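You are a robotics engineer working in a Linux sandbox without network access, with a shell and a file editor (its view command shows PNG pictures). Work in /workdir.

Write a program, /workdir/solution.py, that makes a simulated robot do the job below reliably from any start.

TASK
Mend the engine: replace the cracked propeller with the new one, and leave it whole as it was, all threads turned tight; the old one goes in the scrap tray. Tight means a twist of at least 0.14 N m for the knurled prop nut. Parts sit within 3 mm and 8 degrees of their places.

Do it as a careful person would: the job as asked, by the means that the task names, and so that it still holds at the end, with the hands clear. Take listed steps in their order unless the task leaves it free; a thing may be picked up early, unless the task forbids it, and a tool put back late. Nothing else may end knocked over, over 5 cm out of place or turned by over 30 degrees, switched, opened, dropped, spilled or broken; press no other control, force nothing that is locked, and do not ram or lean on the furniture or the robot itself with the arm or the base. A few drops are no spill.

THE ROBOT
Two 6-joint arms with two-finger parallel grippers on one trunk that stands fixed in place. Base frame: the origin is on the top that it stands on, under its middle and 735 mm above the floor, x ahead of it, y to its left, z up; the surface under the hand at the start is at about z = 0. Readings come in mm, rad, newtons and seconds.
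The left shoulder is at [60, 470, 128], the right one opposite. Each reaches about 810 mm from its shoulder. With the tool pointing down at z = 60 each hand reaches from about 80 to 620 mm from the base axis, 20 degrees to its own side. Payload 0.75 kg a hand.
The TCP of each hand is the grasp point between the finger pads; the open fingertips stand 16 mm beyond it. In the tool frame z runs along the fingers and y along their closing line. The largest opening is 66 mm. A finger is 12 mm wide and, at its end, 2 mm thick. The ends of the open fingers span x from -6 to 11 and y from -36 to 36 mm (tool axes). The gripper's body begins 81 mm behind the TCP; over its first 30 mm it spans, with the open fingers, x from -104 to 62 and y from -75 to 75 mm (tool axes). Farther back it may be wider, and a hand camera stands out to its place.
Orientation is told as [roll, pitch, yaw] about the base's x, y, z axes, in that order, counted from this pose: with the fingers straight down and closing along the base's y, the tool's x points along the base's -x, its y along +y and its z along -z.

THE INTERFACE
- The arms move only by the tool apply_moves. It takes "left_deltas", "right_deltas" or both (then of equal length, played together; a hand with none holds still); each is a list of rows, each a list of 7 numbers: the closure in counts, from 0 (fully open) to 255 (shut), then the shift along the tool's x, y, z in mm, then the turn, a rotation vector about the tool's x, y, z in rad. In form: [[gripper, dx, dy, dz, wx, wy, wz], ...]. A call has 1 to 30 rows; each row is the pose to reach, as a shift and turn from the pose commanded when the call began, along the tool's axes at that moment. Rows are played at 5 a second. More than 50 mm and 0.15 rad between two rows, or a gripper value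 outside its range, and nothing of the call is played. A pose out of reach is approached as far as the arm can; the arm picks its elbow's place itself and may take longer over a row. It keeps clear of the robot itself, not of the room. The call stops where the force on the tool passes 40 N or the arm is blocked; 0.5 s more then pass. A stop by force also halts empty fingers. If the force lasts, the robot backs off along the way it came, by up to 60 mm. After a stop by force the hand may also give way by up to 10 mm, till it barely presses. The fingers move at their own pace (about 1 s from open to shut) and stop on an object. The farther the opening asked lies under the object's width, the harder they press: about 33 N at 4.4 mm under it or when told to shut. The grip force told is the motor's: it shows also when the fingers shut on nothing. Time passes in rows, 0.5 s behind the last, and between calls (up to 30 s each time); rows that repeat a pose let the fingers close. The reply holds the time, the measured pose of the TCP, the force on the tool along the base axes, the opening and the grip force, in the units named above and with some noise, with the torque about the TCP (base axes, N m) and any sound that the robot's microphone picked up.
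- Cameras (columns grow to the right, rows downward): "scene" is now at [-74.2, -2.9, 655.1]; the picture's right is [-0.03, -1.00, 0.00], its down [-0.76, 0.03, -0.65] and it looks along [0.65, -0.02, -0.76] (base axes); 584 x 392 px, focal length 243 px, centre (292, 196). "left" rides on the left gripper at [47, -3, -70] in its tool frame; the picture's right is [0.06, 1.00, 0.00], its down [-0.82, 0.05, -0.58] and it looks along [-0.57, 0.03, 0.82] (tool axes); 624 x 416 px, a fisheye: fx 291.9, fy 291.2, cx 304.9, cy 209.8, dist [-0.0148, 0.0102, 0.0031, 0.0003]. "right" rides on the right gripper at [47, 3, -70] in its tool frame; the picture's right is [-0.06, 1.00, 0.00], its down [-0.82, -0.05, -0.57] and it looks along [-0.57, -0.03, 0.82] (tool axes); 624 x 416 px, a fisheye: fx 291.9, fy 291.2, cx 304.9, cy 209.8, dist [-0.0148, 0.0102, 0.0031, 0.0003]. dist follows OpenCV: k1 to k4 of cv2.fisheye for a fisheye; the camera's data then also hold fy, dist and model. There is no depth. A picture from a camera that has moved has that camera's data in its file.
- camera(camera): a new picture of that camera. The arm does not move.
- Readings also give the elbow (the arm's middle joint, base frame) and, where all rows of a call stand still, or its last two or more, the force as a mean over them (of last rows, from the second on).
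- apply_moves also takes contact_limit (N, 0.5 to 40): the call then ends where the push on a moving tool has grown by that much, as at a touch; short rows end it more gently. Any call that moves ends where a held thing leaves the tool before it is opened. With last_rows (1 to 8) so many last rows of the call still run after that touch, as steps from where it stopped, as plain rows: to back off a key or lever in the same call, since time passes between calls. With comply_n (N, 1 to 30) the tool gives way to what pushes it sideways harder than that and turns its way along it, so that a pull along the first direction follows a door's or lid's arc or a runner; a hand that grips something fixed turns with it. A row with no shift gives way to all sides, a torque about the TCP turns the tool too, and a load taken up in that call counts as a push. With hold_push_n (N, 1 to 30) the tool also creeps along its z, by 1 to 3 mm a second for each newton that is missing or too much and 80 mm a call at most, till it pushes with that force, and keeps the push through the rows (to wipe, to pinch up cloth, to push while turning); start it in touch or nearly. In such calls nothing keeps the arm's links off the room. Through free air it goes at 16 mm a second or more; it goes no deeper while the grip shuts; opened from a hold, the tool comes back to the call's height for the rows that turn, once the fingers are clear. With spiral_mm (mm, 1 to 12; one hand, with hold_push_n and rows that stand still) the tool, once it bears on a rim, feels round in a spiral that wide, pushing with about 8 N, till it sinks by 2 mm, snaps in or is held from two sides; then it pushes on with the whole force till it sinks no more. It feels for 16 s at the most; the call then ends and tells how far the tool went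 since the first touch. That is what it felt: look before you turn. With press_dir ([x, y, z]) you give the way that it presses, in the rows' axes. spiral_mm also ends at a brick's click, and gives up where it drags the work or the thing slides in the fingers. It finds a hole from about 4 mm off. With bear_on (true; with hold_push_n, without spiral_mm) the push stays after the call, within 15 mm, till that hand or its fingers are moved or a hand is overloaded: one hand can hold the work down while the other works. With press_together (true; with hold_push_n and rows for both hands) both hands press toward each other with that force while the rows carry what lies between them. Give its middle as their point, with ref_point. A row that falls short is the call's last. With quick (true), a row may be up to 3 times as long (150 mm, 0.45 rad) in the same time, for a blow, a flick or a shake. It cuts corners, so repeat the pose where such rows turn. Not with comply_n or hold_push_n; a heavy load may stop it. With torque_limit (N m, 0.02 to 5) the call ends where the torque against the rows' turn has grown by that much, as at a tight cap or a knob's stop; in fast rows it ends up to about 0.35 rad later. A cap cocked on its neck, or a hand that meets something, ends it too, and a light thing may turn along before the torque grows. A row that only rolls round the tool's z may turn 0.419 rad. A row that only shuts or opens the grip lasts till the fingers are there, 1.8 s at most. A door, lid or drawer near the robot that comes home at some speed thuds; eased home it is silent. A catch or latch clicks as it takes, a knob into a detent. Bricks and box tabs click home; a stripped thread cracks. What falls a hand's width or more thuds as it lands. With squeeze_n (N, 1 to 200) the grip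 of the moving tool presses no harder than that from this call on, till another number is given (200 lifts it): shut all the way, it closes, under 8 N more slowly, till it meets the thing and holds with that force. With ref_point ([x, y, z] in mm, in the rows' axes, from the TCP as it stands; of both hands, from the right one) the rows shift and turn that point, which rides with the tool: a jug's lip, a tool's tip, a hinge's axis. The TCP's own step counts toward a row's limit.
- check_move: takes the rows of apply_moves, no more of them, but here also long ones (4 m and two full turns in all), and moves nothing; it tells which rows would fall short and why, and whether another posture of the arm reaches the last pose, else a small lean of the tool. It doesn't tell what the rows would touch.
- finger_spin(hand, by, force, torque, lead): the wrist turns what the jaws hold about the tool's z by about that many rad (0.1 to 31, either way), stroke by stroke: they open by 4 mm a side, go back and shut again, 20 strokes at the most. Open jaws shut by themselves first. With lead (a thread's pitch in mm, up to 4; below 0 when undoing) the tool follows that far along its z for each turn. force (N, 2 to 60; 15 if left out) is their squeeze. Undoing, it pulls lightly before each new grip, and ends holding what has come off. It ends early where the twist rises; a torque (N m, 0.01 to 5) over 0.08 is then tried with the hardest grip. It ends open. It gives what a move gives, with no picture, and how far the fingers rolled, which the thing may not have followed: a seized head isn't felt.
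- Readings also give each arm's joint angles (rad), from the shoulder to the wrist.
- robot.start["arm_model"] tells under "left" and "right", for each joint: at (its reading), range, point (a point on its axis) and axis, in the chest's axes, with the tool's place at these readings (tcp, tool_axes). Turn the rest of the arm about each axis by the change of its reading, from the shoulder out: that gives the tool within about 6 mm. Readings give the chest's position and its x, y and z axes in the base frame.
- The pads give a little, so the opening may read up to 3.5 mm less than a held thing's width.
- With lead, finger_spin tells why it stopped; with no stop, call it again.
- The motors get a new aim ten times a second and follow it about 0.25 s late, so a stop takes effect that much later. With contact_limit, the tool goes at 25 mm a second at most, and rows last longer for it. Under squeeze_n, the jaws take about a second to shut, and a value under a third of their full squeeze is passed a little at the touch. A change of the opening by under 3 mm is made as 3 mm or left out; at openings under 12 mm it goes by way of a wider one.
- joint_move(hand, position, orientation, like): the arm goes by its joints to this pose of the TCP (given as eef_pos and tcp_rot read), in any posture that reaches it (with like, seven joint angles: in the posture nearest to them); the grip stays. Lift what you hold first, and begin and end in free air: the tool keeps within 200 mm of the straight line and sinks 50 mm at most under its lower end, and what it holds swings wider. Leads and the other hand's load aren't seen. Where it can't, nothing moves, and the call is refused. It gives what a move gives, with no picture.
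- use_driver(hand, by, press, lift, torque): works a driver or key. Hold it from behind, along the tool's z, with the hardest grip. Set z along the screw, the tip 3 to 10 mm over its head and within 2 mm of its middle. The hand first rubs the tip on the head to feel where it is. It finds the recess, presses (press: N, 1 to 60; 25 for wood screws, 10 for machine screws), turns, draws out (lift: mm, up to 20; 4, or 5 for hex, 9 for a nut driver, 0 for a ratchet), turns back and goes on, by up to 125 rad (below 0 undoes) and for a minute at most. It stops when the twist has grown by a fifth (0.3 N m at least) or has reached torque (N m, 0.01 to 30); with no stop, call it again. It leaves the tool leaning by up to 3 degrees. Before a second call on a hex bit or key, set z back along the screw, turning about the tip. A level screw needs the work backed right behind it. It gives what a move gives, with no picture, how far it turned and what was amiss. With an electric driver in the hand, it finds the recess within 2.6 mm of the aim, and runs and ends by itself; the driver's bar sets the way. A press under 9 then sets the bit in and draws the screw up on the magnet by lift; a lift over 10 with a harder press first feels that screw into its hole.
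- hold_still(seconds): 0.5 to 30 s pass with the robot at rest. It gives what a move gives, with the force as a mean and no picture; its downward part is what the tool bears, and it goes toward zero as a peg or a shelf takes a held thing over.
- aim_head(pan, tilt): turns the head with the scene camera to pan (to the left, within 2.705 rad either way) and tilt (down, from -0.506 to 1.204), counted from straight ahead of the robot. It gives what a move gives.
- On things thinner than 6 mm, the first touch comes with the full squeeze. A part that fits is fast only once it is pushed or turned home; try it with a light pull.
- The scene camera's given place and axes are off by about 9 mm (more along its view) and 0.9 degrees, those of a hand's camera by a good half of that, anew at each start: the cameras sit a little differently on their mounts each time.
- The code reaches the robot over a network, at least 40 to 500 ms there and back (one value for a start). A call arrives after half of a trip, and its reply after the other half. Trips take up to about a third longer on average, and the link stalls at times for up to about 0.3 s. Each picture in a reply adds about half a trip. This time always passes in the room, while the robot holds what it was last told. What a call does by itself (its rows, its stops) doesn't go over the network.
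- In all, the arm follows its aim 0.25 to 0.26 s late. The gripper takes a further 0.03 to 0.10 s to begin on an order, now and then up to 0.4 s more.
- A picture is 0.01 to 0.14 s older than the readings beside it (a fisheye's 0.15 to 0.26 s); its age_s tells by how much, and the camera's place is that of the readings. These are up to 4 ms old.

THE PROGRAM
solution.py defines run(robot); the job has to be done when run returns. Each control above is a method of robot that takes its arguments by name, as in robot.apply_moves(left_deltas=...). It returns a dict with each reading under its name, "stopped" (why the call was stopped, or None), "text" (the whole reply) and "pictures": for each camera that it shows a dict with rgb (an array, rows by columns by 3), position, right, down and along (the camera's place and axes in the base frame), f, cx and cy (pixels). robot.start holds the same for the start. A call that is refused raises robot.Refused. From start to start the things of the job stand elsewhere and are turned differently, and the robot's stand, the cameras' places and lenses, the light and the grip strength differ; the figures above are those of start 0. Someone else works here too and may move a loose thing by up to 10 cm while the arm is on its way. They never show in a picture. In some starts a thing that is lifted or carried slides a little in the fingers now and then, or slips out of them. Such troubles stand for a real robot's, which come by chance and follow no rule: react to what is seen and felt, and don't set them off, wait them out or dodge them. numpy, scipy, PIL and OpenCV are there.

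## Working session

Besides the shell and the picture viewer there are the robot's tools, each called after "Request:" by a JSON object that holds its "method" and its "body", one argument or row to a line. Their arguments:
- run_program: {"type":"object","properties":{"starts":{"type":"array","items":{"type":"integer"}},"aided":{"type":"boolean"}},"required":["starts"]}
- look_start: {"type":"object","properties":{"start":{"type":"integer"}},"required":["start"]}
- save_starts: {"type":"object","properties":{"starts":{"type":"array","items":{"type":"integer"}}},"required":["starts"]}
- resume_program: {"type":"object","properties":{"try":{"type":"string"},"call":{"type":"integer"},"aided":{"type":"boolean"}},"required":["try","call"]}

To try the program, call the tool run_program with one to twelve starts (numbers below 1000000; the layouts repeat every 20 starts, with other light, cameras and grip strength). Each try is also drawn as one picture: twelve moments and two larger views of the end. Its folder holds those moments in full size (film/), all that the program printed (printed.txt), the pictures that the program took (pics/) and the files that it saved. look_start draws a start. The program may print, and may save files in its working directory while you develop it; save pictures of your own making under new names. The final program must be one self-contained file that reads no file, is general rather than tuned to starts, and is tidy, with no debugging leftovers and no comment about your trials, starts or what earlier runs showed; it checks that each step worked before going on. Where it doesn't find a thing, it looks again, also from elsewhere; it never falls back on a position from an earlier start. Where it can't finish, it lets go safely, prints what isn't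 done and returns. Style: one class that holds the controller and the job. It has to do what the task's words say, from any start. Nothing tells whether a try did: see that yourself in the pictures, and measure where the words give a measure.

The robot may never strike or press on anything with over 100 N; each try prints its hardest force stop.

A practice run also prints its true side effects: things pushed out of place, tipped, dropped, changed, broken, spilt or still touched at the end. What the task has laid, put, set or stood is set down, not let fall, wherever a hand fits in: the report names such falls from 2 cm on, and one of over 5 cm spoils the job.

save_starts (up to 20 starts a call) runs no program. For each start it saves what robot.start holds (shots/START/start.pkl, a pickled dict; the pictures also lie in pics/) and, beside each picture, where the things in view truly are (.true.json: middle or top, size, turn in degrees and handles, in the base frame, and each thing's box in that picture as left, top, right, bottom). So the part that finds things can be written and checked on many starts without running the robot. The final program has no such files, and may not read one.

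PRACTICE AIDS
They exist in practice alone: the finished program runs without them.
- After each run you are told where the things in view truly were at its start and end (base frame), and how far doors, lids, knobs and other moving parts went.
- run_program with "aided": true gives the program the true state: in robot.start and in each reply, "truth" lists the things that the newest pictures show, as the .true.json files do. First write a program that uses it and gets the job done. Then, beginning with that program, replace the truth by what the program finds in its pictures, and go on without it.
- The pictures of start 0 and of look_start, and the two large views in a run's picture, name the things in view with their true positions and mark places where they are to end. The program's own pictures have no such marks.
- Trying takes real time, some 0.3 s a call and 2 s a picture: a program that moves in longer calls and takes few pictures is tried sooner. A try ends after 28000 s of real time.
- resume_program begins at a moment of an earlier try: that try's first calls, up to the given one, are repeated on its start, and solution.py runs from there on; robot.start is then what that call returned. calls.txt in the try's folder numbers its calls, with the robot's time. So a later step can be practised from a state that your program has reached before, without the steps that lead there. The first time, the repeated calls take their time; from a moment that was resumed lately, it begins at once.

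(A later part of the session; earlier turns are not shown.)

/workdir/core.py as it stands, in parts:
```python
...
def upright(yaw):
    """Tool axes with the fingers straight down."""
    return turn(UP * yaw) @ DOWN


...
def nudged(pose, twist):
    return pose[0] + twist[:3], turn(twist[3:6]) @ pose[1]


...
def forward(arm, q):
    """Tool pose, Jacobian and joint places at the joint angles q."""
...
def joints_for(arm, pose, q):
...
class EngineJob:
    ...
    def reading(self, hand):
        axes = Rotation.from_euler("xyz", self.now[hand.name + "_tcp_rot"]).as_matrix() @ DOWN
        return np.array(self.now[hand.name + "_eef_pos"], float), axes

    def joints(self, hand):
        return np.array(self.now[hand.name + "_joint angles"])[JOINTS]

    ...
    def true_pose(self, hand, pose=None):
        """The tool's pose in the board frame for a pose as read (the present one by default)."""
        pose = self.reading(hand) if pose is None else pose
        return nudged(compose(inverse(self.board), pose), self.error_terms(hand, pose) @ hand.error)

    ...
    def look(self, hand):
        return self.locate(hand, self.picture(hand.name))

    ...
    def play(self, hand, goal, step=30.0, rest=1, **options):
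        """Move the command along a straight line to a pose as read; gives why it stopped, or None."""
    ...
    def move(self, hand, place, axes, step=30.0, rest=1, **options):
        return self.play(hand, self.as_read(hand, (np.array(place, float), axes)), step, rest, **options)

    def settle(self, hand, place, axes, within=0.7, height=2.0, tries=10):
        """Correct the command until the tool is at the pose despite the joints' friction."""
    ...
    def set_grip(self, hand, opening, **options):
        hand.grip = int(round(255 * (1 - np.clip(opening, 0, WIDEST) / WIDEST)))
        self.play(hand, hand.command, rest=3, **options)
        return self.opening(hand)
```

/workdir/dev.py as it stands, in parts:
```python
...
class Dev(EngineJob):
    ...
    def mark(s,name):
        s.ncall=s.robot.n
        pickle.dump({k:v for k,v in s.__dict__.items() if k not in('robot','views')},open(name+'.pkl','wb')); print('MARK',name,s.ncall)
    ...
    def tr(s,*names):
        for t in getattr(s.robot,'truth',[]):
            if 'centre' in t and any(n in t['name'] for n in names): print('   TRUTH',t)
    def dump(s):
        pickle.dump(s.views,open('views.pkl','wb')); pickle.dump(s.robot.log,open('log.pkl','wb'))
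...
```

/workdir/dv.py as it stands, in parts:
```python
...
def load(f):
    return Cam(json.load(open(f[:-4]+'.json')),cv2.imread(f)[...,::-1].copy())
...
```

View /tmp/m.png

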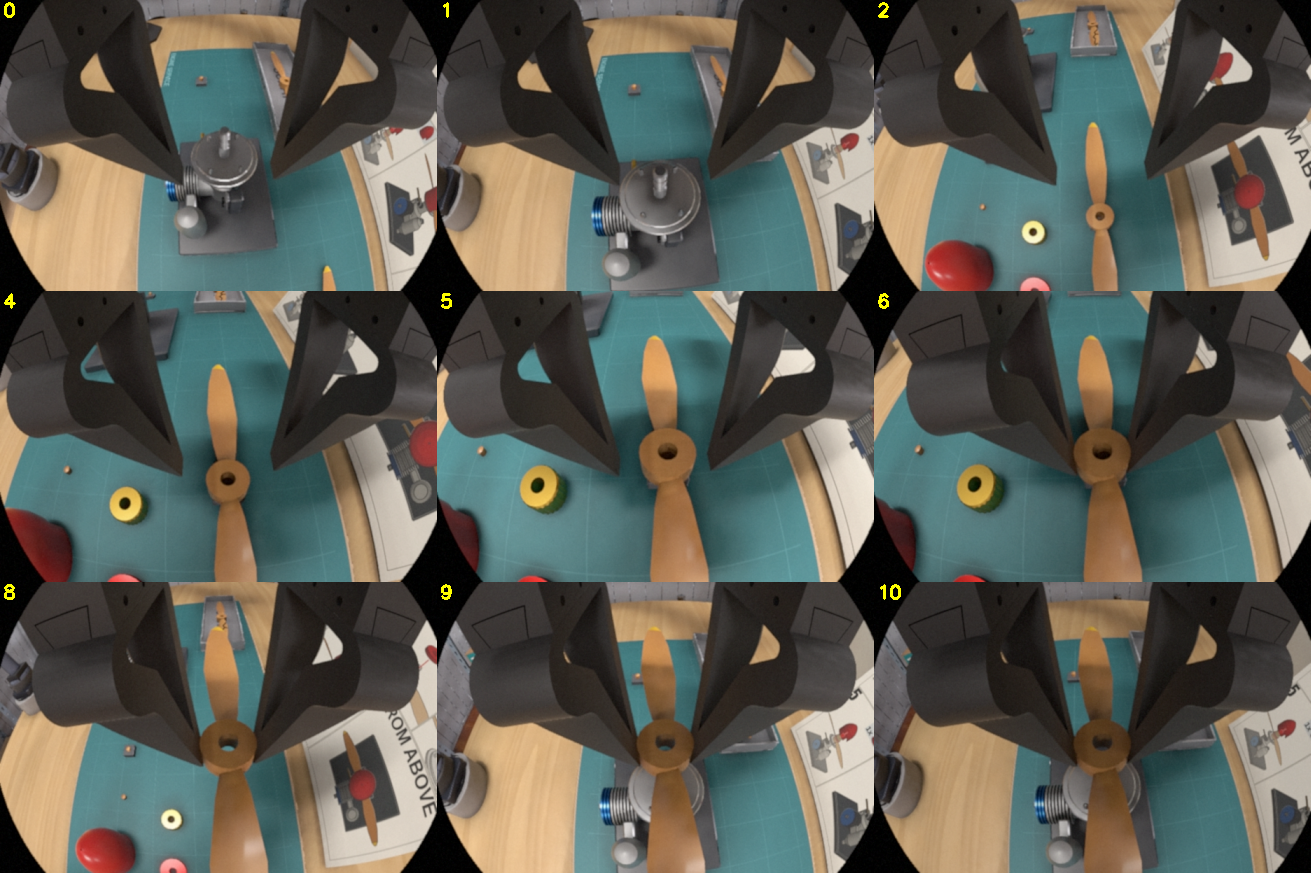

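```bash
cd /workdir; cat > solution.py <<'E'
import sys; sys.path.insert(0,'/workdir')
from dev import *
def run(robot):
    j=Dev(robot,'012_start0/i'); L,R=j.hands['left'],j.hands['right']
    Y=upright(np.pi/2)
    try:
        S=np.array([-42,1.5,0]); g=Y@[3,0,0]
        for off in ([0,0,0],[1.5,0,0],[-1.5,0,0],[0,1.5,0],[0,-1.5,0],[3,0,0]):
            j.robot.verbose=False
            j.settle(R,S+off+[0,0,170]-g,Y,within=0.6,height=4,tries=8)
            print('OFF',off,'from',j.true_pose(R)[0]+g-S)
            j.robot.verbose=True
            j.play(R,nudged(R.command,np.r_[0,0,-25,0,0,0.]),step=2,contact_limit=6); j.look(R); j.tr('new','stand')
            print('  at',j.true_pose(R)[0]+g-S)
            j.play(R,nudged(R.command,np.r_[0,0,172-j.true_pose(R)[0][2],0,0,0.]),step=4)
    finally: j.dump()
E
```

```text
(no output)
```

Request:
{"method": "resume_program", "body": {
  "try": "012_start0",
  "call": 275,
  "aided": true
}}

```text
start 0: the program ran to its end; ended at 416 s after 53 calls; force stops 0; side effects: en prop is still touched; picture: runs/013_start0/film.png
truly, at the start (base frame, mm): engine stand middle [327.0, -10.0, 77.0], turned -89.0 degrees; new propeller middle [442.0, -229.0, 26.0], turned -89.0 degrees; spinner cone middle [329.0, -10.0, 140.0], turned -89.0 degrees; cracked propeller middle [329.0, -10.0, 115.0], turned -89.0 degrees; scrap tray top [457.0, 196.0, 16.0], turned -89.0 degrees; scrap tray middle [457.0, 196.0, 23.0], turned -89.0 degrees; teal project board middle [369.0, -10.0, 14.0], turned -89.0 degrees; engine leaflet middle [646.0, -109.0, 133.0], turned -90.0 degrees
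truly, at the end (base frame, mm): engine stand middle [326.0, -9.0, 77.0], turned -88.0 degrees; new propeller middle [330.0, -8.0, 164.0], turned -90.0 degrees; prop washer middle [377.0, -302.0, 15.0], turned -89.0 degrees; knurled prop nut middle [377.0, -242.0, 19.0], turned 158.0 degrees; spinner cone middle [303.0, -287.0, 46.0], turned -90.0 degrees; cracked propeller middle [453.0, 192.0, 22.0], turned -90.0 degrees; scrap tray top [451.0, 196.0, 16.0], turned -91.0 degrees; teal project board middle [369.0, -10.0, 14.0], turned -89.0 degrees; scrap tray middle [451.0, 196.0, 23.0], turned -91.0 degrees; engine leaflet middle [646.0, -109.0, 133.0], turned -90.0 degrees
ne stand', 'centre': [326.0, -9.0, 77.0], 'size': [150.0, 114.0, 130.0], 'yaw': -88.0, 'tilt': 0, 'foot_top_z': [12.0, 142.0]}
   TRUTH {'name': 'new propeller', 'centre': [328.0, -5.0, 149.0], 'size': [228.0, 25.0, 12.0], 'yaw': -90.0, 'tilt': 0, 'foot_top_z': [143.0, 156.0]}
  at [  0.78   2.16 160.11]
  #309 apply r [327.4, 2.1, 174.9] [-0.056, -0.005, 1.581] F[-5.8, -11.1, -4.5] Tz0.03 op23.9 g33.5   
OFF [0, -1.5, 0] from [  0.73  -2.2  170.63]
  #318 apply r [327.6, -0.9, 166.5] [-0.046, 0.011, 1.581] F[5.5, 10.6, 3.6] Tz-0.03 op23.9 g32.7 {'contact_limit': 6} stopped in row 2 (right hand): the force on the tool changed by as much as was asked; the commanded pose now lies on the row's line, as far along as the tool got ["stopped in row 2 (right hand): the force on the tool changed by as much as was asked; the commanded pose now lies on the row's line, as far along as the tool got"]
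 view4 #319 right sup 40 surprise [-0.06  0.01 -0.14] [ 0.    0.03 -0.02] tool [-41.43   2.9  167.2 ] [-0.08  0.28 89.89]
   TRUTH {'name': 'engine stand', 'centre': [326.0, -9.0, 77.0], 'size': [150.0, 114.0, 130.0], 'yaw': -88.0, 'tilt': 0, 'foot_top_z': [12.0, 142.0]}
   TRUTH {'name': 'new propeller', 'centre': [328.0, -9.0, 156.0], 'size': [228.0, 25.0, 12.0], 'yaw': -90.0, 'tilt': 0, 'foot_top_z': [150.0, 163.0]}
  at [  0.57  -1.6  167.2 ]
  #320 apply r [327.5, -1.6, 164.4] [-0.043, 0.014, 1.581] F[-0.2, -0.4, -4.2] Tz0.01 op23.9 g32.5   
OFF [3, 0, 0] from [  2.61  -0.11 170.06]
  #326 apply r [329.6, 0.7, 169.1] [-0.054, -0.002, 1.581] F[-5.0, -10.1, -5.3] Tz-0.02 op23.9 g32.7 {'contact_limit': 6} stopped in row 4 (right hand): the force on the tool changed by as much as was asked; the commanded pose now lies on the row's line, as far along as the tool got ["stopped in row 4 (right hand): the force on the tool changed by as much as was asked; the commanded pose now lies on the row's line, as far along as the tool got"]
 view5 #327 right sup 42 surprise [ 0.11 -0.08 -0.2 ] [-0.03  0.03  0.  ] tool [-39.28   4.4  169.56] [ 0.14 -0.62 89.87]
   TRUTH {'name': 'engine stand', 'centre': [326.0, -9.0, 77.0], 'size': [150.0, 114.0, 130.0], 'yaw': -88.0, 'tilt': 0, 'foot_top_z': [12.0, 142.0]}
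   TRUTH {'name': 'new propeller', 'centre': [330.0, -8.0, 159.0], 'size': [228.0, 25.0, 12.0], 'yaw': -90.0, 'tilt': 1, 'foot_top_z': [152.0, 167.0]}
  at [  2.72  -0.1  169.56]
  #328 apply r [329.8, 0.6, 173.8] [-0.056, -0.007, 1.581] F[-6.6, -11.8, -3.8] Tz0.02 op23.9 g32.9
```

```bash
cd /workdir; cat runs/013_start0/printed.txt | cut -c1-150
```

```text
OFF [0, 0, 0] from [  0.18  -0.57 172.26]
  #276 apply r [327.2, 0.7, 167.4] [-0.045, 0.014, 1.583] F[3.7, 6.3, 0.9] Tz-0.02 op23.9 g33.2 {'contact_limit': 6} stopped in row 3 (right hand): th
 view0 #277 right sup 41 surprise [-0.1   0.01 -0.2 ] [-0.06 -0.02  0.04] tool [-41.72   4.53 168.07] [-0.23  0.52 90.09]
   TRUTH {'name': 'engine stand', 'centre': [326.0, -9.0, 77.0], 'size': [150.0, 114.0, 130.0], 'yaw': -88.0, 'tilt': 0, 'foot_top_z': [12.0, 142.0]}
   TRUTH {'name': 'new propeller', 'centre': [328.0, -8.0, 157.0], 'size': [228.0, 25.0, 12.0], 'yaw': -89.0, 'tilt': 0, 'foot_top_z': [151.0, 164.0]}
  at [  0.28   0.03 168.07]
  #278 apply r [326.7, 0.0, 164.3] [-0.043, 0.018, 1.585] F[6.5, 11.9, 1.0] Tz0.01 op23.9 g33.5   
OFF [1.5, 0, 0] from [  1.77  -0.47 171.63]
  #287 apply r [329.7, 1.4, 168.3] [-0.052, 0.003, 1.583] F[4.7, 9.1, 2.7] Tz0.02 op23.9 g32.8 {'contact_limit': 6} stopped in row 4 (right hand): the
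 view1 #288 right sup 45 surprise [-0.17 -0.09  0.03] [ 0.04  0.   -0.03] tool [-39.39   5.13 168.97] [-0.02 -0.33 90.03]
   TRUTH {'name': 'engine stand', 'centre': [326.0, -9.0, 77.0], 'size': [150.0, 114.0, 130.0], 'yaw': -88.0, 'tilt': 0, 'foot_top_z': [12.0, 142.0]}
   TRUTH {'name': 'new propeller', 'centre': [330.0, -7.0, 158.0], 'size': [228.0, 25.0, 12.0], 'yaw': -89.0, 'tilt': 0, 'foot_top_z': [152.0, 165.0]}
  at [  2.61   0.63 168.97]
  #289 apply r [329.2, 0.6, 169.6] [-0.05, 0.005, 1.583] F[-3.7, -5.9, -4.0] Tz-0.03 op23.9 g32.9   
OFF [-1.5, 0, 0] from [ -1.59  -0.05 172.58]
  #296 apply r [325.2, 1.4, 168.6] [-0.047, 0.008, 1.583] F[5.6, 10.6, 3.7] Tz0.0 op23.9 g33.1 {'contact_limit': 6} stopped in row 3 (right hand): the
 view2 #297 right sup 40 surprise [ 0.17 -0.2   0.04] [-0.   -0.04 -0.02] tool [-43.72   4.95 169.34] [-0.06  0.11 90.02]
   TRUTH {'name': 'engine stand', 'centre': [326.0, -9.0, 77.0], 'size': [150.0, 114.0, 130.0], 'yaw': -88.0, 'tilt': 0, 'foot_top_z': [12.0, 142.0]}
   TRUTH {'name': 'new propeller', 'centre': [326.0, -7.0, 159.0], 'size': [228.0, 25.0, 12.0], 'yaw': -89.0, 'tilt': 0, 'foot_top_z': [152.0, 165.0]}
  at [ -1.72   0.45 169.34]
  #298 apply r [325.1, 1.9, 165.7] [-0.047, 0.008, 1.583] F[7.6, 13.0, 2.6] Tz0.04 op23.9 g33.1   
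OFF [0, 1.5, 0] from [  0.5    1.44 171.3 ]
  #307 apply r [327.7, 2.9, 159.3] [-0.052, 0.002, 1.583] F[-3.2, -4.3, -3.4] Tz-0.01 op23.9 g33.2 {'contact_limit': 6} stopped in row 6 (right hand):
 view3 #308 right sup 40 surprise [0.02 0.24 0.1 ] [0.04 0.   0.03] tool [-41.22   6.66 160.11] [ 0.03 -0.41 89.94]
   TRUTH {'name': 'engine stand', 'centre': [326.0, -9.0, 77.0], 'size': [150.0, 114.0, 130.0], 'yaw': -88.0, 'tilt': 0, 'foot_top_z': [12.0, 142.0]}
   TRUTH {'name': 'new propeller', 'centre': [328.0, -5.0, 149.0], 'size': [228.0, 25.0, 12.0], 'yaw': -90.0, 'tilt': 0, 'foot_top_z': [143.0, 156.0]}
  at [  0.78   2.16 160.11]
  #309 apply r [327.4, 2.1, 174.9] [-0.056, -0.005, 1.581] F[-5.8, -11.1, -4.5] Tz0.03 op23.9 g33.5   
OFF [0, -1.5, 0] from [  0.73  -2.2  170.63]
  #318 apply r [327.6, -0.9, 166.5] [-0.046, 0.011, 1.581] F[5.5, 10.6, 3.6] Tz-0.03 op23.9 g32.7 {'contact_limit': 6} stopped in row 2 (right hand): 
 view4 #319 right sup 40 surprise [-0.06  0.01 -0.14] [ 0.    0.03 -0.02] tool [-41.43   2.9  167.2 ] [-0.08  0.28 89.89]
   TRUTH {'name': 'engine stand', 'centre': [326.0, -9.0, 77.0], 'size': [150.0, 114.0, 130.0], 'yaw': -88.0, 'tilt': 0, 'foot_top_z': [12.0, 142.0]}
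   TRUTH {'name': 'new propeller', 'centre': [328.0, -9.0, 156.0], 'size': [228.0, 25.0, 12.0], 'yaw': -90.0, 'tilt': 0, 'foot_top_z': [150.0, 163.0]}
  at [  0.57  -1.6  167.2 ]
  #320 apply r [327.5, -1.6, 164.4] [-0.043, 0.014, 1.581] F[-0.2, -0.4, -4.2] Tz0.01 op23.9 g32.5   
OFF [3, 0, 0] from [  2.61  -0.11 170.06]
  #326 apply r [329.6, 0.7, 169.1] [-0.054, -0.002, 1.581] F[-5.0, -10.1, -5.3] Tz-0.02 op23.9 g32.7 {'contact_limit': 6} stopped in row 4 (right hand
 view5 #327 right sup 42 surprise [ 0.11 -0.08 -0.2 ] [-0.03  0.03  0.  ] tool [-39.28   4.4  169.56] [ 0.14 -0.62 89.87]
   TRUTH {'name': 'engine stand', 'centre': [326.0, -9.0, 77.0], 'size': [150.0, 114.0, 130.0], 'yaw': -88.0, 'tilt': 0, 'foot_top_z': [12.0, 142.0]}
   TRUTH {'name': 'new propeller', 'centre': [330.0, -8.0, 159.0], 'size': [228.0, 25.0, 12.0], 'yaw': -90.0, 'tilt': 1, 'foot_top_z': [152.0, 167.0]}
  at [  2.72  -0.1  169.56]
  #328 apply r [329.8, 0.6, 173.8] [-0.056, -0.007, 1.581] F[-6.6, -11.8, -3.8] Tz0.02 op23.9 g32.9   
```

```bash
cd /workdir; cat > solution.py <<'E'
import sys; sys.path.insert(0,'/workdir')
from dev import *
def run(robot):
    j=Dev(robot,'012_start0/i'); L,R=j.hands['left'],j.hands['right']
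    Y=upright(np.pi/2); rec=[]
    try:
        j.robot.verbose=False
        j.move(R,[-42,-20,190],Y)
        q0=joints_for(R.arm,R.command,j.joints(R))
        for k,st in enumerate([0.002,0.003,0.004,0.006,0.006,0.006]):
            for m in list(range(1,8))+list(range(6,-8,-1))+list(range(-6,1)):
                q=q0.copy(); q[k]+=st*m
                j.play(R,forward(R.arm,q)[0])
                rec.append((k,q,j.joints(R),joints_for(R.arm,j.reading(R),j.joints(R)),j.reading(R)[0],j.now['right_force'],j.now['clock']))
        pickle.dump(rec,open('rec.pkl','wb'))
    finally: j.dump()
E
```

```text
(no output)
```

Request:
{"method": "resume_program", "body": {
  "try": "012_start0",
  "call": 275
}}

```text
start 0: the program ran to its end; ended at 543 s after 169 calls; force stops 0; side effects: en prop is still touched; picture: runs/014_start0/film.png
truly, at the start (base frame, mm): engine stand middle [327.0, -10.0, 77.0], turned -89.0 degrees; new propeller middle [442.0, -229.0, 26.0], turned -89.0 degrees; spinner cone middle [329.0, -10.0, 140.0], turned -89.0 degrees; cracked propeller middle [329.0, -10.0, 115.0], turned -89.0 degrees; scrap tray top [457.0, 196.0, 16.0], turned -89.0 degrees; scrap tray middle [457.0, 196.0, 23.0], turned -89.0 degrees; teal project board middle [369.0, -10.0, 14.0], turned -89.0 degrees; engine leaflet middle [646.0, -109.0, 133.0], turned -90.0 degrees
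truly, at the end (base frame, mm): engine stand middle [326.0, -9.0, 77.0], turned -88.0 degrees; new propeller middle [328.0, -31.0, 168.0], turned -89.0 degrees; prop washer middle [377.0, -302.0, 15.0], turned -89.0 degrees; knurled prop nut middle [377.0, -242.0, 19.0], turned 158.0 degrees; spinner cone middle [303.0, -287.0, 46.0], turned -90.0 degrees; cracked propeller middle [453.0, 192.0, 22.0], turned -90.0 degrees; scrap tray top [451.0, 196.0, 16.0], turned -91.0 degrees; teal project board middle [369.0, -10.0, 14.0], turned -89.0 degrees; scrap tray middle [451.0, 196.0, 23.0], turned -91.0 degrees; engine leaflet middle [646.0, -109.0, 133.0], turned -90.0 degrees
```

```bash
cd /workdir; python -c "
from dev import *
np.set_printoptions(precision=1)
rec=pickle.load(open('runs/014_start0/rec.pkl','rb'))
q0=rec[-1][1]; print(q0.round(3).tolist(), rec[-1][2].tolist())
for k in range(6):
    r=[x for x in rec if x[0]==k]
    print('joint',k)
    print(' cmd ',' '.join('%4.0f'%(1000*(x[1][k]-q0[k])) for x in r))
    print(' read',' '.join('%4.0f'%(1000*(x[2][k]-q0[k])) for x in r))
    print(' ik  ',' '.join('%4.0f'%(1000*(x[3][k]-q0[k])) for x in r))
    print(' others range',np.ptp([1000*x[2] for x in r],axis=0), 'dt',r[-1][6]-r[-2][6])
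"
```

```text
[1.049, 0.609, 0.798, -0.047, 1.717, -0.543] [1.051, 0.623, 0.812, -0.052, 1.705, -0.55]
joint 0
 cmd     2    4    6    8   10   12   14   12   10    8    6    4    2    0   -2   -4   -6   -8  -10  -12  -14  -12  -10   -8   -6   -4   -2    0
 read    2    3    5    5    9   12   14   14   14   14   10    5    5    2    2   -2   -2   -4   -5   -9  -11  -11  -11  -11   -9   -5    0    2
 ik      2    4    7    7    9   12   14   14   14   13   11    6    6    2    2   -1   -2   -3   -5   -8  -10  -10  -10  -10   -9   -5    1    2
 others range [25. 14. 17.  2. 16.  6.] dt 1.1000000000000227
joint 1
 cmd     3    6    9   12   15   18   21   18   15   12    9    6    3    0   -3   -6   -9  -12  -15  -18  -21  -18  -15  -12   -9   -6   -3    0
 read   21   21   21   21   23   25   30   32   32   32   32   32   30   30   30   23   21   12   12   11   11   11   11    9    9    9    9    9
 ik     21   22   20   21   23   25   31   32   31   31   31   31   30   29   29   22   22   13   13   12   11   11   12   10    9    7    7   10
 others range [ 2. 23. 28.  6. 21.  0.] dt 1.099999999999966
joint 2
 cmd     4    8   12   16   20   24   28   24   20   16   12    8    4    0   -4   -8  -12  -16  -20  -24  -28  -24  -20  -16  -12   -8   -4    0
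 read   19   19   26   35   35   31   35   35   26   24   22   19   15   10    0   -4   -4   -2  -11  -14  -14  -14  -14  -11   -6  -11  -11    7
 ik     17   20   21   32   32   30   34   32   25   24   22   22   15   11   -2   -5   -6   -7  -11  -14  -12  -14  -12  -11   -8  -10  -14    3
 others range [ 3.  3. 49.  4. 19.  0.] dt 1.099999999999966
joint 3
 cmd     6   12   18   24   30   36   42   36   30   24   18   12    6    0   -6  -12  -18  -24  -30  -36  -42  -36  -30  -24  -18  -12   -6    0
 read   -5   -4    7   16   16   26   26   26   26   21   12    5   -0   -5  -11  -16  -21  -32  -37  -42  -46  -47  -44  -39  -30  -19  -19   -9
 ik     -5   -3    5   14   14   25   25   25   27   20   12    5   -2   -5  -11  -17  -22  -32  -37  -42  -46  -46  -45  -40  -29  -20  -20  -10
 others range [ 1.  0. 13. 73. 12.  2.] dt 1.099999999999966
joint 4
 cmd     6   12   18   24   30   36   42   36   30   24   18   12    6    0   -6  -12  -18  -24  -30  -36  -42  -36  -30  -24  -18  -12   -6    0
 read   -8   -5    4   16   21   28   37   39   25   13   14    6    4    4   -8  -14  -15  -22  -33  -41  -43  -45  -43  -43  -28  -17  -19  -14
 ik     -6   -4    4   15   21   31   38   40   24   13   17    8    4    4   -7  -11  -16  -25  -32  -41  -44  -43  -44  -41  -26  -18  -20  -13
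 others range [ 0.  2. 14.  4. 84.  0.] dt 1.099999999999966
joint 5
 cmd     6   12   18   24   30   36   42   36   30   24   18   12    6    0   -6  -12  -18  -24  -30  -36  -42  -36  -30  -24  -18  -12   -6    0
 read    4    7    7   21   30   33   42   35   35   32   26   19   12    5   -2   -7  -14  -21  -28  -28  -35  -35  -29  -29  -24  -21   -7   -7
 ik      4    7    7   21   30   35   42   37   37   32   26   19   14    7   -0   -7  -12  -21  -28  -28  -34  -34  -29  -28  -24  -21   -7   -7
 others range [ 0.  2. 21.  6. 20. 77.] dt 1.1000000000000227
```

```bash
cd /workdir; python -c "
from dev import *
np.set_printoptions(precision=1)
rec=pickle.load(open('runs/014_start0/rec.pkl','rb'))
q0=rec[-1][1]
for k in (0,5,3):
    r=[x for x in rec if x[0]==k]
    print('exp',k)
    for m in (1,2,4): print(' lag%d'%m,' '.join('%4.0f'%(1000*(x[3][m]-x[1][m])) for x in r))
    for m in range(3): print(' p%d  '%m,' '.join('%4.1f'%(x[4][m]-rec[-1][4][m]) for x in r))
    for m in (1,2): print(' F%d  '%m,' '.join('%4.0f'%(x[5][m]) for x in r))
"; grep -n "text" -c runs/014_start0/calls.txt; tail -2 runs/014_start0/calls.txt | cut -c1-400
```

```text
exp 0
 lag1   34   34   30   31   31   31   29   29   29   29   29   27   27   25   26   27   24   24   24   22   21   21   21   21   22   22   22   22
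 lag2   -6   -2    4    2   -1   -1    1   -0   -0   -1    1    8    7    9    8    5    8    7    6    9   11   10    9    9    9    9    9    7
 lag4    5    3   -1    1    3    4    1    1    2    1   -1   -6   -6   -7   -6   -5   -7   -7   -7   -8  -10   -9   -9   -8   -9   -9   -9   -8
 p0    0.3 -0.5 -1.7 -1.9 -2.9 -4.2 -4.8 -4.8 -4.8 -4.6 -3.3 -1.3 -1.3  0.3  0.4  1.6  2.1  2.9  3.7  4.8  5.6  5.6  5.6  5.6  5.2  3.5  1.5  0.7
 p1    0.3  0.4  0.8  0.9  1.5  2.1  2.8  2.8  2.7  3.0  2.2  0.8  0.8 -0.2 -0.2 -0.7 -1.2 -1.5 -2.0 -2.8 -3.4 -3.4 -3.4 -3.4 -3.0 -1.9 -0.6 -0.1
 p2   -5.3 -6.2 -5.9 -5.7 -5.1 -4.8 -4.6 -4.4 -4.2 -4.1 -4.3 -5.4 -5.3 -5.1 -4.9 -4.7 -4.1 -3.7 -3.6 -3.2 -3.4 -3.2 -3.1 -3.0 -3.1 -3.3 -3.1 -2.8
 F1     15    8   10    8   -2    4    7    5    5   11    9   14   12    3    4    6   -1    2   10    7    7    8    7   12   10    4    7    1
 F2      3    0    1   -0   -4   -0    0    0   -1    2    3    4    3   -1   -1   -0   -2   -1    3    1    1    2    3    3    3   -0    2   -0
exp 5
 lag1   14   13   13   14   14   12   12   13   13   12   11   14   14   14   13   14   14   15   14   15   16   15   15   15   15   14   17   17
 lag2   12   13   13    5    3    6    5    3    3    6    8    3   -6   -7   -4   -6   -6   -4   -1   -3   -3   -2   12   12   12   13    7    7
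 lag4  -13  -14  -14    1   -4   -1   -6   -1   -1   -8   -9   -3    6    6    3    5    4    2    1    3    3    2  -13  -12  -11  -12   -7   -7
 p0    0.7  0.3  0.3 -0.7  0.1 -0.5  0.5  0.1  0.1  0.2  0.1 -0.2 -0.4 -0.3 -0.3 -0.2 -0.1 -0.1 -0.2 -0.2 -0.2 -0.2  0.4  0.4 -0.1  0.1  0.0  0.0
 p1   -0.3 -0.1 -0.1 -1.4 -0.5 -1.4 -0.7 -1.2 -1.2 -0.2 -0.2 -0.5 -0.8 -0.7 -0.6 -0.6 -0.5 -0.3 -0.6 -0.6 -0.6 -0.7 -0.2 -0.2 -0.3 -0.4  0.0  0.0
 p2    0.2  0.2  0.2  2.4  2.6  2.4  3.0  3.0  3.0  2.8  2.7  2.8  5.6  5.6  5.4  5.4  5.3  3.9  3.8  3.8  3.7  3.6 -0.7 -0.6 -0.5 -0.4  0.0  0.0
 F1     -0    7    7   -8    4   -6    4   -2   -2    7    0   -4  -12   -5   -4   -5   -0    0   -5    4   -0   -0   11    7   -2    3    2    2
 F2     -0    4    3   -5    2   -4    2   -1   -0    3   -0   -3   -5   -1   -1   -2    1    1   -1    2    0   -0    4    2   -2    0    0   -1
exp 3
 lag1   13   13   13   12   12   12   12   12   13   13   13   14   12   13   11   14   12   12   13   14   13   12   12   14   12   13   13   14
 lag2   -2   -1   -1    3    3    1    2    2    1    7    6    5    9    7    8    1    6    6    6   11   11   12   12    9    3    3    2    1
 lag4    5   -0   -1   -6   -6   -4   -5   -5   -4   -9   -7   -6   -9   -8   -7   -2   -5   -5   -5   -9   -8   -8   -8   -6   -1   -1   -1   -3
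 p0   -1.5 -1.3 -2.9 -4.3 -4.2 -5.8 -5.8 -5.8 -5.8 -5.1 -3.5 -2.4 -1.5 -0.5  0.1  1.3  2.1  3.8  4.6  5.4  6.0  6.0  5.5  4.9  3.1  1.4  1.4  0.6
 p1   -0.6  0.3  1.4  2.5  2.5  3.3  3.3  3.3  3.3  3.0  2.0  1.3  0.5  0.0 -0.9 -1.2 -1.9 -2.9 -3.4 -3.7 -4.5 -4.6 -4.3 -3.7 -3.0 -1.9 -1.8 -0.5
 p2    4.5  4.3  4.0  3.3  3.2  4.0  3.8  3.7  3.6  1.9  2.0  2.0  1.8  2.0  2.8  3.0  2.9  3.1  2.9  1.0  1.3  1.4  1.4  1.5  3.7  3.6  3.5  3.2
 F1    -11    1    3    0    0    3    5   -1   -2    7    4    4    1   -6   -8   -6    0   -1    5    2   -4    2   -6   -6  -10    3   -3    1
 F2     -5    2    2    0    0    2    3    0   -0    4    2    2    1   -3   -5   -3    1   -0    3    1   -4    0   -3   -3   -5    1   -1    0
0
443 542.3 s apply_moves
444 543.4 s apply_moves
```

```bash
cd /workdir; cat > solution.py <<'E'
import sys; sys.path.insert(0,'/workdir')
from dev import *
def run(robot):
    j=Dev(robot,'012_start0/i'); L,R=j.hands['left'],j.hands['right']
    Y=upright(np.pi/2)
    try:
        S=np.array([-42,1.5,0]); g=Y@[3,0,0]
        j.robot.verbose=False
        for off in ([0,0,0],[1,0,0],[-1,0,0],[0,1,0],[0,-1,0],[2,0,0],[-2,0,0],[0,2,0],[0,-2,0],[3,0,0],[0,-3,0]):
            j.settle(R,S+off+[0,0,170]-g,Y,within=0.6,height=4,tries=8)
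            print('OFF',off,'from',j.true_pose(R)[0]+g-S)
            for k in range(6):
                j.play(R,nudged(R.command,np.r_[0,0,-4,0,0,0.]),step=2)
                print('   ',j.true_pose(R)[0]+g-S,'cmd',j.true_pose(R,R.command)[0]+g-S,j.now['right_force'],j.now['stopped'])
                if j.true_pose(R)[0][2]<152: break
            j.look(R); j.tr('new','stand')
            while j.true_pose(R)[0][2]<166: j.play(R,nudged(R.command,np.r_[0,0,8,0,0,0.]),step=4)
    finally: j.dump()
E
```

```text
(no output)
```

Request:
{"method": "resume_program", "body": {
  "try": "012_start0",
  "call": 275,
  "aided": true
}}

```text
start 0: the program ran to its end; ended at 552 s after 150 calls; force stops 0; side effects: en prop is still touched; picture: runs/015_start0/film.png
truly, at the start (base frame, mm): engine stand middle [327.0, -10.0, 77.0], turned -89.0 degrees; new propeller middle [442.0, -229.0, 26.0], turned -89.0 degrees; spinner cone middle [329.0, -10.0, 140.0], turned -89.0 degrees; cracked propeller middle [329.0, -10.0, 115.0], turned -89.0 degrees; scrap tray top [457.0, 196.0, 16.0], turned -89.0 degrees; scrap tray middle [457.0, 196.0, 23.0], turned -89.0 degrees; teal project board middle [369.0, -10.0, 14.0], turned -89.0 degrees; engine leaflet middle [646.0, -109.0, 133.0], turned -90.0 degrees
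truly, at the end (base frame, mm): engine stand middle [326.0, -9.0, 77.0], turned -88.0 degrees; new propeller middle [327.0, -12.0, 161.0], turned -90.0 degrees; prop washer middle [377.0, -302.0, 15.0], turned -89.0 degrees; knurled prop nut middle [377.0, -242.0, 19.0], turned 158.0 degrees; spinner cone middle [303.0, -287.0, 46.0], turned -90.0 degrees; cracked propeller middle [453.0, 192.0, 22.0], turned -90.0 degrees; scrap tray top [451.0, 196.0, 16.0], turned -91.0 degrees; teal project board middle [369.0, -10.0, 14.0], turned -89.0 degrees; scrap tray middle [451.0, 196.0, 23.0], turned -91.0 degrees; engine leaflet middle [646.0, -109.0, 133.0], turned -90.0 degrees
 None
    [  1.38  -0.96 160.93] cmd [ -0.15  -2.51 172.67] [5.9, 9.4, 1.9] None
    [  1.37  -0.47 155.23] cmd [ -0.17  -2.51 168.67] [6.9, 11.9, 2.9] None
    [  1.35  -0.67 151.05] cmd [ -0.19  -2.51 164.67] [6.3, 11.9, 2.8] None
 view8 #394 right sup 43 surprise [-0.15 -0.01 -0.18] [-0.03  0.02 -0.04] tool [-40.8    3.82 150.86] [-0.11  0.04 89.82]
   TRUTH {'name': 'engine stand', 'centre': [326.0, -8.0, 77.0], 'size': [150.0, 114.0, 130.0], 'yaw': -88.0, 'tilt': 0, 'foot_top_z': [12.0, 142.0]}
   TRUTH {'name': 'new propeller', 'centre': [329.0, -8.0, 141.0], 'size': [228.0, 25.0, 12.0], 'yaw': -90.0, 'tilt': 4, 'foot_top_z': [126.0, 155.0]}
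OFF [3, 0, 0] from [  2.9    0.22 168.25]
    [  2.87   0.11 160.76] cmd [  3.61  -0.87 173.23] [2.5, 3.8, -0.2] None
    [  3.37   0.51 158.06] cmd [  3.59  -0.87 169.22] [5.8, 11.0, 3.4] None
    [  3.56   0.8  158.03] cmd [  3.57  -0.88 165.22] [4.5, 8.5, 5.6] None
    [  3.44   0.7  158.1 ] cmd [  3.56  -0.88 161.22] [5.3, 9.6, 11.0] None
    [  3.42   0.7  158.19] cmd [  3.54  -0.89 157.21] [4.6, 8.6, 12.2] None
    [  3.52   0.8  158.16] cmd [  3.53  -0.89 153.21] [3.9, 6.9, 15.3] None
 view9 #409 right sup 38 surprise [ 0.16 -0.02  0.15] [ 0.   -0.04  0.  ] tool [-38.32   5.28 158.31] [ 0.55 -2.45 89.82]
   TRUTH {'name': 'engine stand', 'centre': [326.0, -9.0, 77.0], 'size': [150.0, 114.0, 130.0], 'yaw': -88.0, 'tilt': 0, 'foot_top_z': [12.0, 142.0]}
   TRUTH {'name': 'new propeller', 'centre': [331.0, -6.0, 148.0], 'size': [228.0, 25.0, 12.0], 'yaw': -90.0, 'tilt': 3, 'foot_top_z': [137.0, 159.0]}
OFF [0, -3, 0] from [  0.17  -3.36 168.24]
    [  0.37  -2.87 165.82] cmd [ -1.28  -3.91 182.64] [7.2, 13.1, 3.0] None
    [  0.23  -3.07 158.73] cmd [ -1.31  -3.91 178.63] [8.4, 17.3, 2.8] None
    [  0.11  -3.17 158.3 ] cmd [ -1.33  -3.91 174.63] [7.1, 14.4, 3.4] None
    [  0.11  -3.08 158.28] cmd [ -1.35  -3.91 170.63] [6.4, 12.5, 6.7] None
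    [  0.09  -3.17 158.26] cmd [ -1.36  -3.92 166.62] [6.8, 10.9, 8.5] None
    [  0.08  -3.07 158.25] cmd [ -1.37  -3.92 162.62] [4.4, 9.9, 10.6] None
 view10 #423 right sup 41 surprise [ 0.04 -0.05  0.22] [ 0.02 -0.01  0.01] tool [-41.88   1.38 158.46] [ 0.26 -1.33 89.76]
   TRUTH {'name': 'engine stand', 'centre': [326.0, -9.0, 77.0], 'size': [150.0, 114.0, 130.0], 'yaw': -88.0, 'tilt': 0, 'foot_top_z': [12.0, 142.0]}
   TRUTH {'name': 'new propeller', 'centre': [328.0, -11.0, 148.0], 'size': [228.0, 25.0, 12.0], 'yaw': -90.0, 'tilt': 3, 'foot_top_z': [136.0, 161.0]}
```

```bash
cd /workdir; grep -v view runs/015_start0/printed.txt | sed "s/'size[^]]*\], //; s/TRUTH {'name': //" | cut -c1-130
```

```text
OFF [0, 0, 0] from [  0.18  -0.57 172.26]
    [  0.46  -0.17 165.97] cmd [ -0.86  -1.13 185.33] [9.5, 16.7, 4.0] None
    [  0.12  -0.77 162.86] cmd [ -0.89  -1.13 181.33] [9.0, 16.3, 3.4] None
    [  0.83   0.32 161.64] cmd [ -0.92  -1.13 177.33] [7.1, 12.9, 3.1] None
    [  0.8    0.02 157.73] cmd [ -0.94  -1.13 173.32] [4.9, 10.7, 2.3] None
    [  0.79   0.02 157.83] cmd [ -0.96  -1.14 169.32] [6.3, 11.5, 7.0] None
    [  0.85  -0.49 148.64] cmd [ -0.97  -1.14 165.32] [7.6, 13.9, 2.1] None
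   'engine stand', 'centre': [326.0, -9.0, 77.0], 'yaw': -88.0, 'tilt': 0, 'foot_top_z': [12.0, 142.0]}
   'new propeller', 'centre': [328.0, -8.0, 138.0], 'yaw': -89.0, 'tilt': 0, 'foot_top_z': [131.0, 144.0]}
OFF [1, 0, 0] from [  0.72  -0.51 168.59]
    [  1.43   0.38 165.28] cmd [ -0.94  -0.36 176.29] [5.2, 8.7, 3.5] None
    [  1.1    0.08 160.4 ] cmd [ -0.96  -0.36 172.29] [2.9, 6.3, 2.1] None
    [  1.09   0.17 157.79] cmd [ -0.98  -0.36 168.29] [7.0, 10.2, 7.1] None
    [  0.95  -0.33 148.8 ] cmd [ -1.    -0.37 164.28] [7.5, 11.4, 2.0] None
   'engine stand', 'centre': [326.0, -9.0, 77.0], 'yaw': -88.0, 'tilt': 0, 'foot_top_z': [12.0, 142.0]}
   'new propeller', 'centre': [328.0, -8.0, 138.0], 'yaw': -90.0, 'tilt': 0, 'foot_top_z': [132.0, 144.0]}
OFF [-1, 0, 0] from [ -0.96   0.33 172.24]
    [ -0.45   1.32 170.32] cmd [ -2.5    0.96 176.24] [3.2, 5.2, 3.4] None
    [ -0.28   1.21 162.84] cmd [ -2.52   0.96 172.24] [3.2, 7.0, 3.0] None
    [ -0.3    1.01 158.83] cmd [ -2.54   0.95 168.24] [5.2, 11.6, 9.1] None
    [ -0.21   1.1  158.81] cmd [ -2.56   0.95 164.24] [5.1, 11.2, 9.8] None
    [ -0.33   1.1  158.88] cmd [ -2.57   0.95 160.23] [5.6, 9.6, 11.8] None
    [ -0.23   1.1  158.98] cmd [ -2.58   0.94 156.23] [2.9, 5.7, 12.9] None
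   'engine stand', 'centre': [326.0, -9.0, 77.0], 'yaw': -88.0, 'tilt': 0, 'foot_top_z': [12.0, 142.0]}
   'new propeller', 'centre': [327.0, -6.0, 148.0], 'yaw': -90.0, 'tilt': 2, 'foot_top_z': [139.0, 157.0]}
OFF [0, 1, 0] from [ -0.47   0.96 166.76]
    [  0.26   2.35 165.27] cmd [ -2.09   1.46 168.09] [0.8, 0.7, 2.6] None
    [  0.03   2.24 158.68] cmd [ -2.1    1.45 164.09] [5.7, 10.9, 9.8] None
    [  0.02   2.24 158.74] cmd [ -2.12   1.45 160.09] [5.4, 9.0, 11.8] None
    [  0.01   2.24 158.73] cmd [ -2.13   1.45 156.09] [4.1, 6.7, 13.6] None
    [  0.     2.24 158.81] cmd [ -2.14   1.44 152.08] [2.2, 5.1, 15.7] None
    [  0.11   2.63 158.27] cmd [ -2.15   1.43 148.08] [1.7, 4.1, 17.4] None
   'engine stand', 'centre': [326.0, -8.0, 77.0], 'yaw': -88.0, 'tilt': 0, 'foot_top_z': [12.0, 142.0]}
   'new propeller', 'centre': [328.0, -5.0, 148.0], 'yaw': -90.0, 'tilt': 2, 'foot_top_z': [138.0, 158.0]}
OFF [0, -1, 0] from [ -0.41  -1.08 167.09]
    [  0.1   -0.39 164.57] cmd [ -0.45  -1.35 176.07] [5.1, 10.3, 3.8] None
    [  0.07  -0.49 157.69] cmd [ -0.47  -1.35 172.06] [6.4, 12.0, 3.0] None
    [  0.87  -0.   154.58] cmd [ -0.49  -1.35 168.06] [6.5, 11.8, 2.9] None
    [  0.95  -0.41 151.37] cmd [ -0.5   -1.36 164.06] [4.5, 11.7, 2.8] None
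   'engine stand', 'centre': [326.0, -8.0, 77.0], 'yaw': -88.0, 'tilt': 0, 'foot_top_z': [12.0, 142.0]}
   'new propeller', 'centre': [328.0, -8.0, 141.0], 'yaw': -90.0, 'tilt': 4, 'foot_top_z': [127.0, 156.0]}
OFF [2, 0, 0] from [  3.05  -0.67 168.52]
    [  2.24   0.02 161.83] cmd [  0.47   0.36 176.94] [6.4, 12.1, 2.9] None
    [  2.34   0.72 160.02] cmd [  0.45   0.36 172.94] [4.4, 6.3, 3.1] None
    [  2.74   1.31 158.11] cmd [  0.43   0.36 168.94] [7.6, 12.5, 7.4] None
    [  2.94   1.7  158.17] cmd [  0.41   0.36 164.93] [6.0, 10.4, 8.7] None
    [  2.82   1.7  158.24] cmd [  0.39   0.35 160.93] [5.9, 10.1, 10.6] None
    [  2.7    1.5  158.31] cmd [  0.38   0.35 156.93] [7.0, 11.3, 13.2] None
   'engine stand', 'centre': [326.0, -8.0, 77.0], 'yaw': -88.0, 'tilt': 0, 'foot_top_z': [12.0, 142.0]}
   'new propeller', 'centre': [330.0, -6.0, 148.0], 'yaw': -90.0, 'tilt': 2, 'foot_top_z': [137.0, 159.0]}
OFF [-2, 0, 0] from [ -1.89  -0.75 175.22]
    [ -1.47   0.14 174.51] cmd [ -4.32   0.56 182.15] [3.6, 4.9, 4.1] None
    [ -1.38   0.64 170.71] cmd [ -4.35   0.56 178.14] [1.6, 3.1, 2.4] None
    [ -1.7    0.93 163.92] cmd [ -4.37   0.56 174.14] [5.4, 9.2, 2.4] None
    [ -1.81   1.13 158.44] cmd [ -4.39   0.55 170.14] [6.0, 11.9, 4.5] None
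    [ -1.83   1.22 158.4 ] cmd [ -4.41   0.55 166.13] [7.1, 11.4, 8.6] None
    [ -1.74   1.22 158.38] cmd [ -4.42   0.54 162.13] [4.6, 9.0, 10.5] None
   'engine stand', 'centre': [326.0, -8.0, 77.0], 'yaw': -88.0, 'tilt': 0, 'foot_top_z': [12.0, 142.0]}
   'new propeller', 'centre': [326.0, -6.0, 148.0], 'yaw': -90.0, 'tilt': 3, 'foot_top_z': [135.0, 161.0]}
OFF [0, 2, 0] from [  0.31   2.28 171.97]
    [  1.12   3.06 169.56] cmd [  0.58   1.48 174.01] [1.4, 4.2, 3.4] None
    [  0.88   2.56 160.88] cmd [  0.56   1.47 170.01] [3.8, 8.2, 3.3] None
    [  1.17   2.95 157.87] cmd [  0.54   1.47 166.01] [6.2, 11.9, 8.3] None
    [  1.15   3.05 157.94] cmd [  0.52   1.47 162.  ] [5.6, 10.7, 10.5] None
    [  1.03   2.94 158.  ] cmd [  0.51   1.46 158.  ] [4.1, 9.8, 12.3] None
    [  1.03   2.94 158.1 ] cmd [  0.5    1.46 154.  ] [0.8, 2.6, 11.7] None
   'engine stand', 'centre': [326.0, -8.0, 77.0], 'yaw': -88.0, 'tilt': 0, 'foot_top_z': [12.0, 142.0]}
   'new propeller', 'centre': [329.0, -4.0, 148.0], 'yaw': -90.0, 'tilt': 3, 'foot_top_z': [136.0, 159.0]}
OFF [0, -2, 0] from [ -0.02  -2.64 169.15]
    [  0.38  -2.04 167.65] cmd [ -0.11  -2.5  180.68] [4.6, 11.3, 3.5] None
    [  0.76  -1.95 163.43] cmd [ -0.13  -2.51 176.68] [3.9, 8.9, 1.8] None
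    [  1.38  -0.96 160.93] cmd [ -0.15  -2.51 172.67] [5.9, 9.4, 1.9] None
    [  1.37  -0.47 155.23] cmd [ -0.17  -2.51 168.67] [6.9, 11.9, 2.9] None
    [  1.35  -0.67 151.05] cmd [ -0.19  -2.51 164.67] [6.3, 11.9, 2.8] None
   'engine stand', 'centre': [326.0, -8.0, 77.0], 'yaw': -88.0, 'tilt': 0, 'foot_top_z': [12.0, 142.0]}
   'new propeller', 'centre': [329.0, -8.0, 141.0], 'yaw': -90.0, 'tilt': 4, 'foot_top_z': [126.0, 155.0]}
OFF [3, 0, 0] from [  2.9    0.22 168.25]
    [  2.87   0.11 160.76] cmd [  3.61  -0.87 173.23] [2.5, 3.8, -0.2] None
    [  3.37   0.51 158.06] cmd [  3.59  -0.87 169.22] [5.8, 11.0, 3.4] None
    [  3.56   0.8  158.03] cmd [  3.57  -0.88 165.22] [4.5, 8.5, 5.6] None
    [  3.44   0.7  158.1 ] cmd [  3.56  -0.88 161.22] [5.3, 9.6, 11.0] None
    [  3.42   0.7  158.19] cmd [  3.54  -0.89 157.21] [4.6, 8.6, 12.2] None
    [  3.52   0.8  158.16] cmd [  3.53  -0.89 153.21] [3.9, 6.9, 15.3] None
   'engine stand', 'centre': [326.0, -9.0, 77.0], 'yaw': -88.0, 'tilt': 0, 'foot_top_z': [12.0, 142.0]}
   'new propeller', 'centre': [331.0, -6.0, 148.0], 'yaw': -90.0, 'tilt': 3, 'foot_top_z': [137.0, 159.0]}
OFF [0, -3, 0] from [  0.17  -3.36 168.24]
    [  0.37  -2.87 165.82] cmd [ -1.28  -3.91 182.64] [7.2, 13.1, 3.0] None
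    [  0.23  -3.07 158.73] cmd [ -1.31  -3.91 178.63] [8.4, 17.3, 2.8] None
    [  0.11  -3.17 158.3 ] cmd [ -1.33  -3.91 174.63] [7.1, 14.4, 3.4] None
    [  0.11  -3.08 158.28] cmd [ -1.35  -3.91 170.63] [6.4, 12.5, 6.7] None
    [  0.09  -3.17 158.26] cmd [ -1.36  -3.92 166.62] [6.8, 10.9, 8.5] None
    [  0.08  -3.07 158.25] cmd [ -1.37  -3.92 162.62] [4.4, 9.9, 10.6] None
   'engine stand', 'centre': [326.0, -9.0, 77.0], 'yaw': -88.0, 'tilt': 0, 'foot_top_z': [12.0, 142.0]}
   'new propeller', 'centre': [328.0, -11.0, 148.0], 'yaw': -90.0, 'tilt': 3, 'foot_top_z': [136.0, 161.0]}
```

```bash
cd /workdir
cat > solution.py <<'E'
import sys; sys.path.insert(0,'/workdir')
from dev import *
def sink(j,h,xy,Y,g,z,step=3,n=30,f=6.5):
    for k in range(n):
        p=j.true_pose(h); here=p[0]+p[1]@g
        e=np.r_[np.array(xy)[:2]-here[:2],0]
        fz=j.now[h.name+'_force'][2]
        print('    sink',here-np.r_[xy[:2],0],'Fz',fz)
        if here[2]<=z: return True
        if k>1 and fz>f: return False
        j.play(h,nudged(h.command,np.r_[j.board[1]@(0.5*e+[0,0,-step]),0,0,0]),step=3)
def rise(j,h,z):
    while j.true_pose(h)[0][2]<z: j.play(h,nudged(h.command,np.r_[0,0,min(25,max(6,z-j.true_pose(h)[0][2])),0,0,0.]),step=5)
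def run(robot):
    j=Dev(robot,'012_start0/i'); L,R=j.hands['left'],j.hands['right']
    Y=upright(np.pi/2)
    try:
        S=np.array([-41,1.1,0]); g=np.array([3.,0,0])
        j.robot.verbose=False
        print(sink(j,R,S,Y,g,120)); j.look(R); j.tr('new','stand')
        j.set_grip(R,36); rise(j,R,165); j.look(R); j.tr('new','stand')
        j.move(R,S+[0,-40,180],Y); j.look(R); j.mark('j')
        W=np.array([2.9,-292.1,0]); j.set_grip(R,44)
        j.move(R,W+[0,0,170],Y); j.move(R,W+[0,0,60]-Y@g,Y); j.look(R)
        print(sink(j,R,W,Y,g,26,step=4)); j.look(R)
        j.set_grip(R,0); j.look(R); j.tr('washer'); rise(j,R,60); j.move(R,W+[0,0,190],Y); j.look(R); j.tr('washer')
        j.move(R,S+[0,0,185]-Y@g,Y); j.look(R); j.mark('k')
        print(sink(j,R,S,Y,g,130)); j.look(R); j.tr('washer','stand')
        j.set_grip(R,38); rise(j,R,165); j.look(R); j.tr('washer','new','stand')
        N=np.array([4,-232.1,0]); j.move(R,S+[0,-40,180],Y);j.move(R,N+[0,0,170],Y); j.move(R,N+[0,0,65],Y); j.look(R)
        print(sink(j,R,N,Y,0*g,32,step=4)); j.look(R)
        j.set_grip(R,0); j.look(R); j.tr('nut'); rise(j,R,60); j.move(R,N+[0,0,190],Y); j.look(R); j.tr('nut')
        j.move(R,S+[0,0,185],Y); j.look(R); j.mark('l')
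        print(sink(j,R,S,Y,0*g,140)); j.look(R); j.tr('nut','stand'); j.mark('m')
    finally: j.dump()
E
```

```text
(no output)
```

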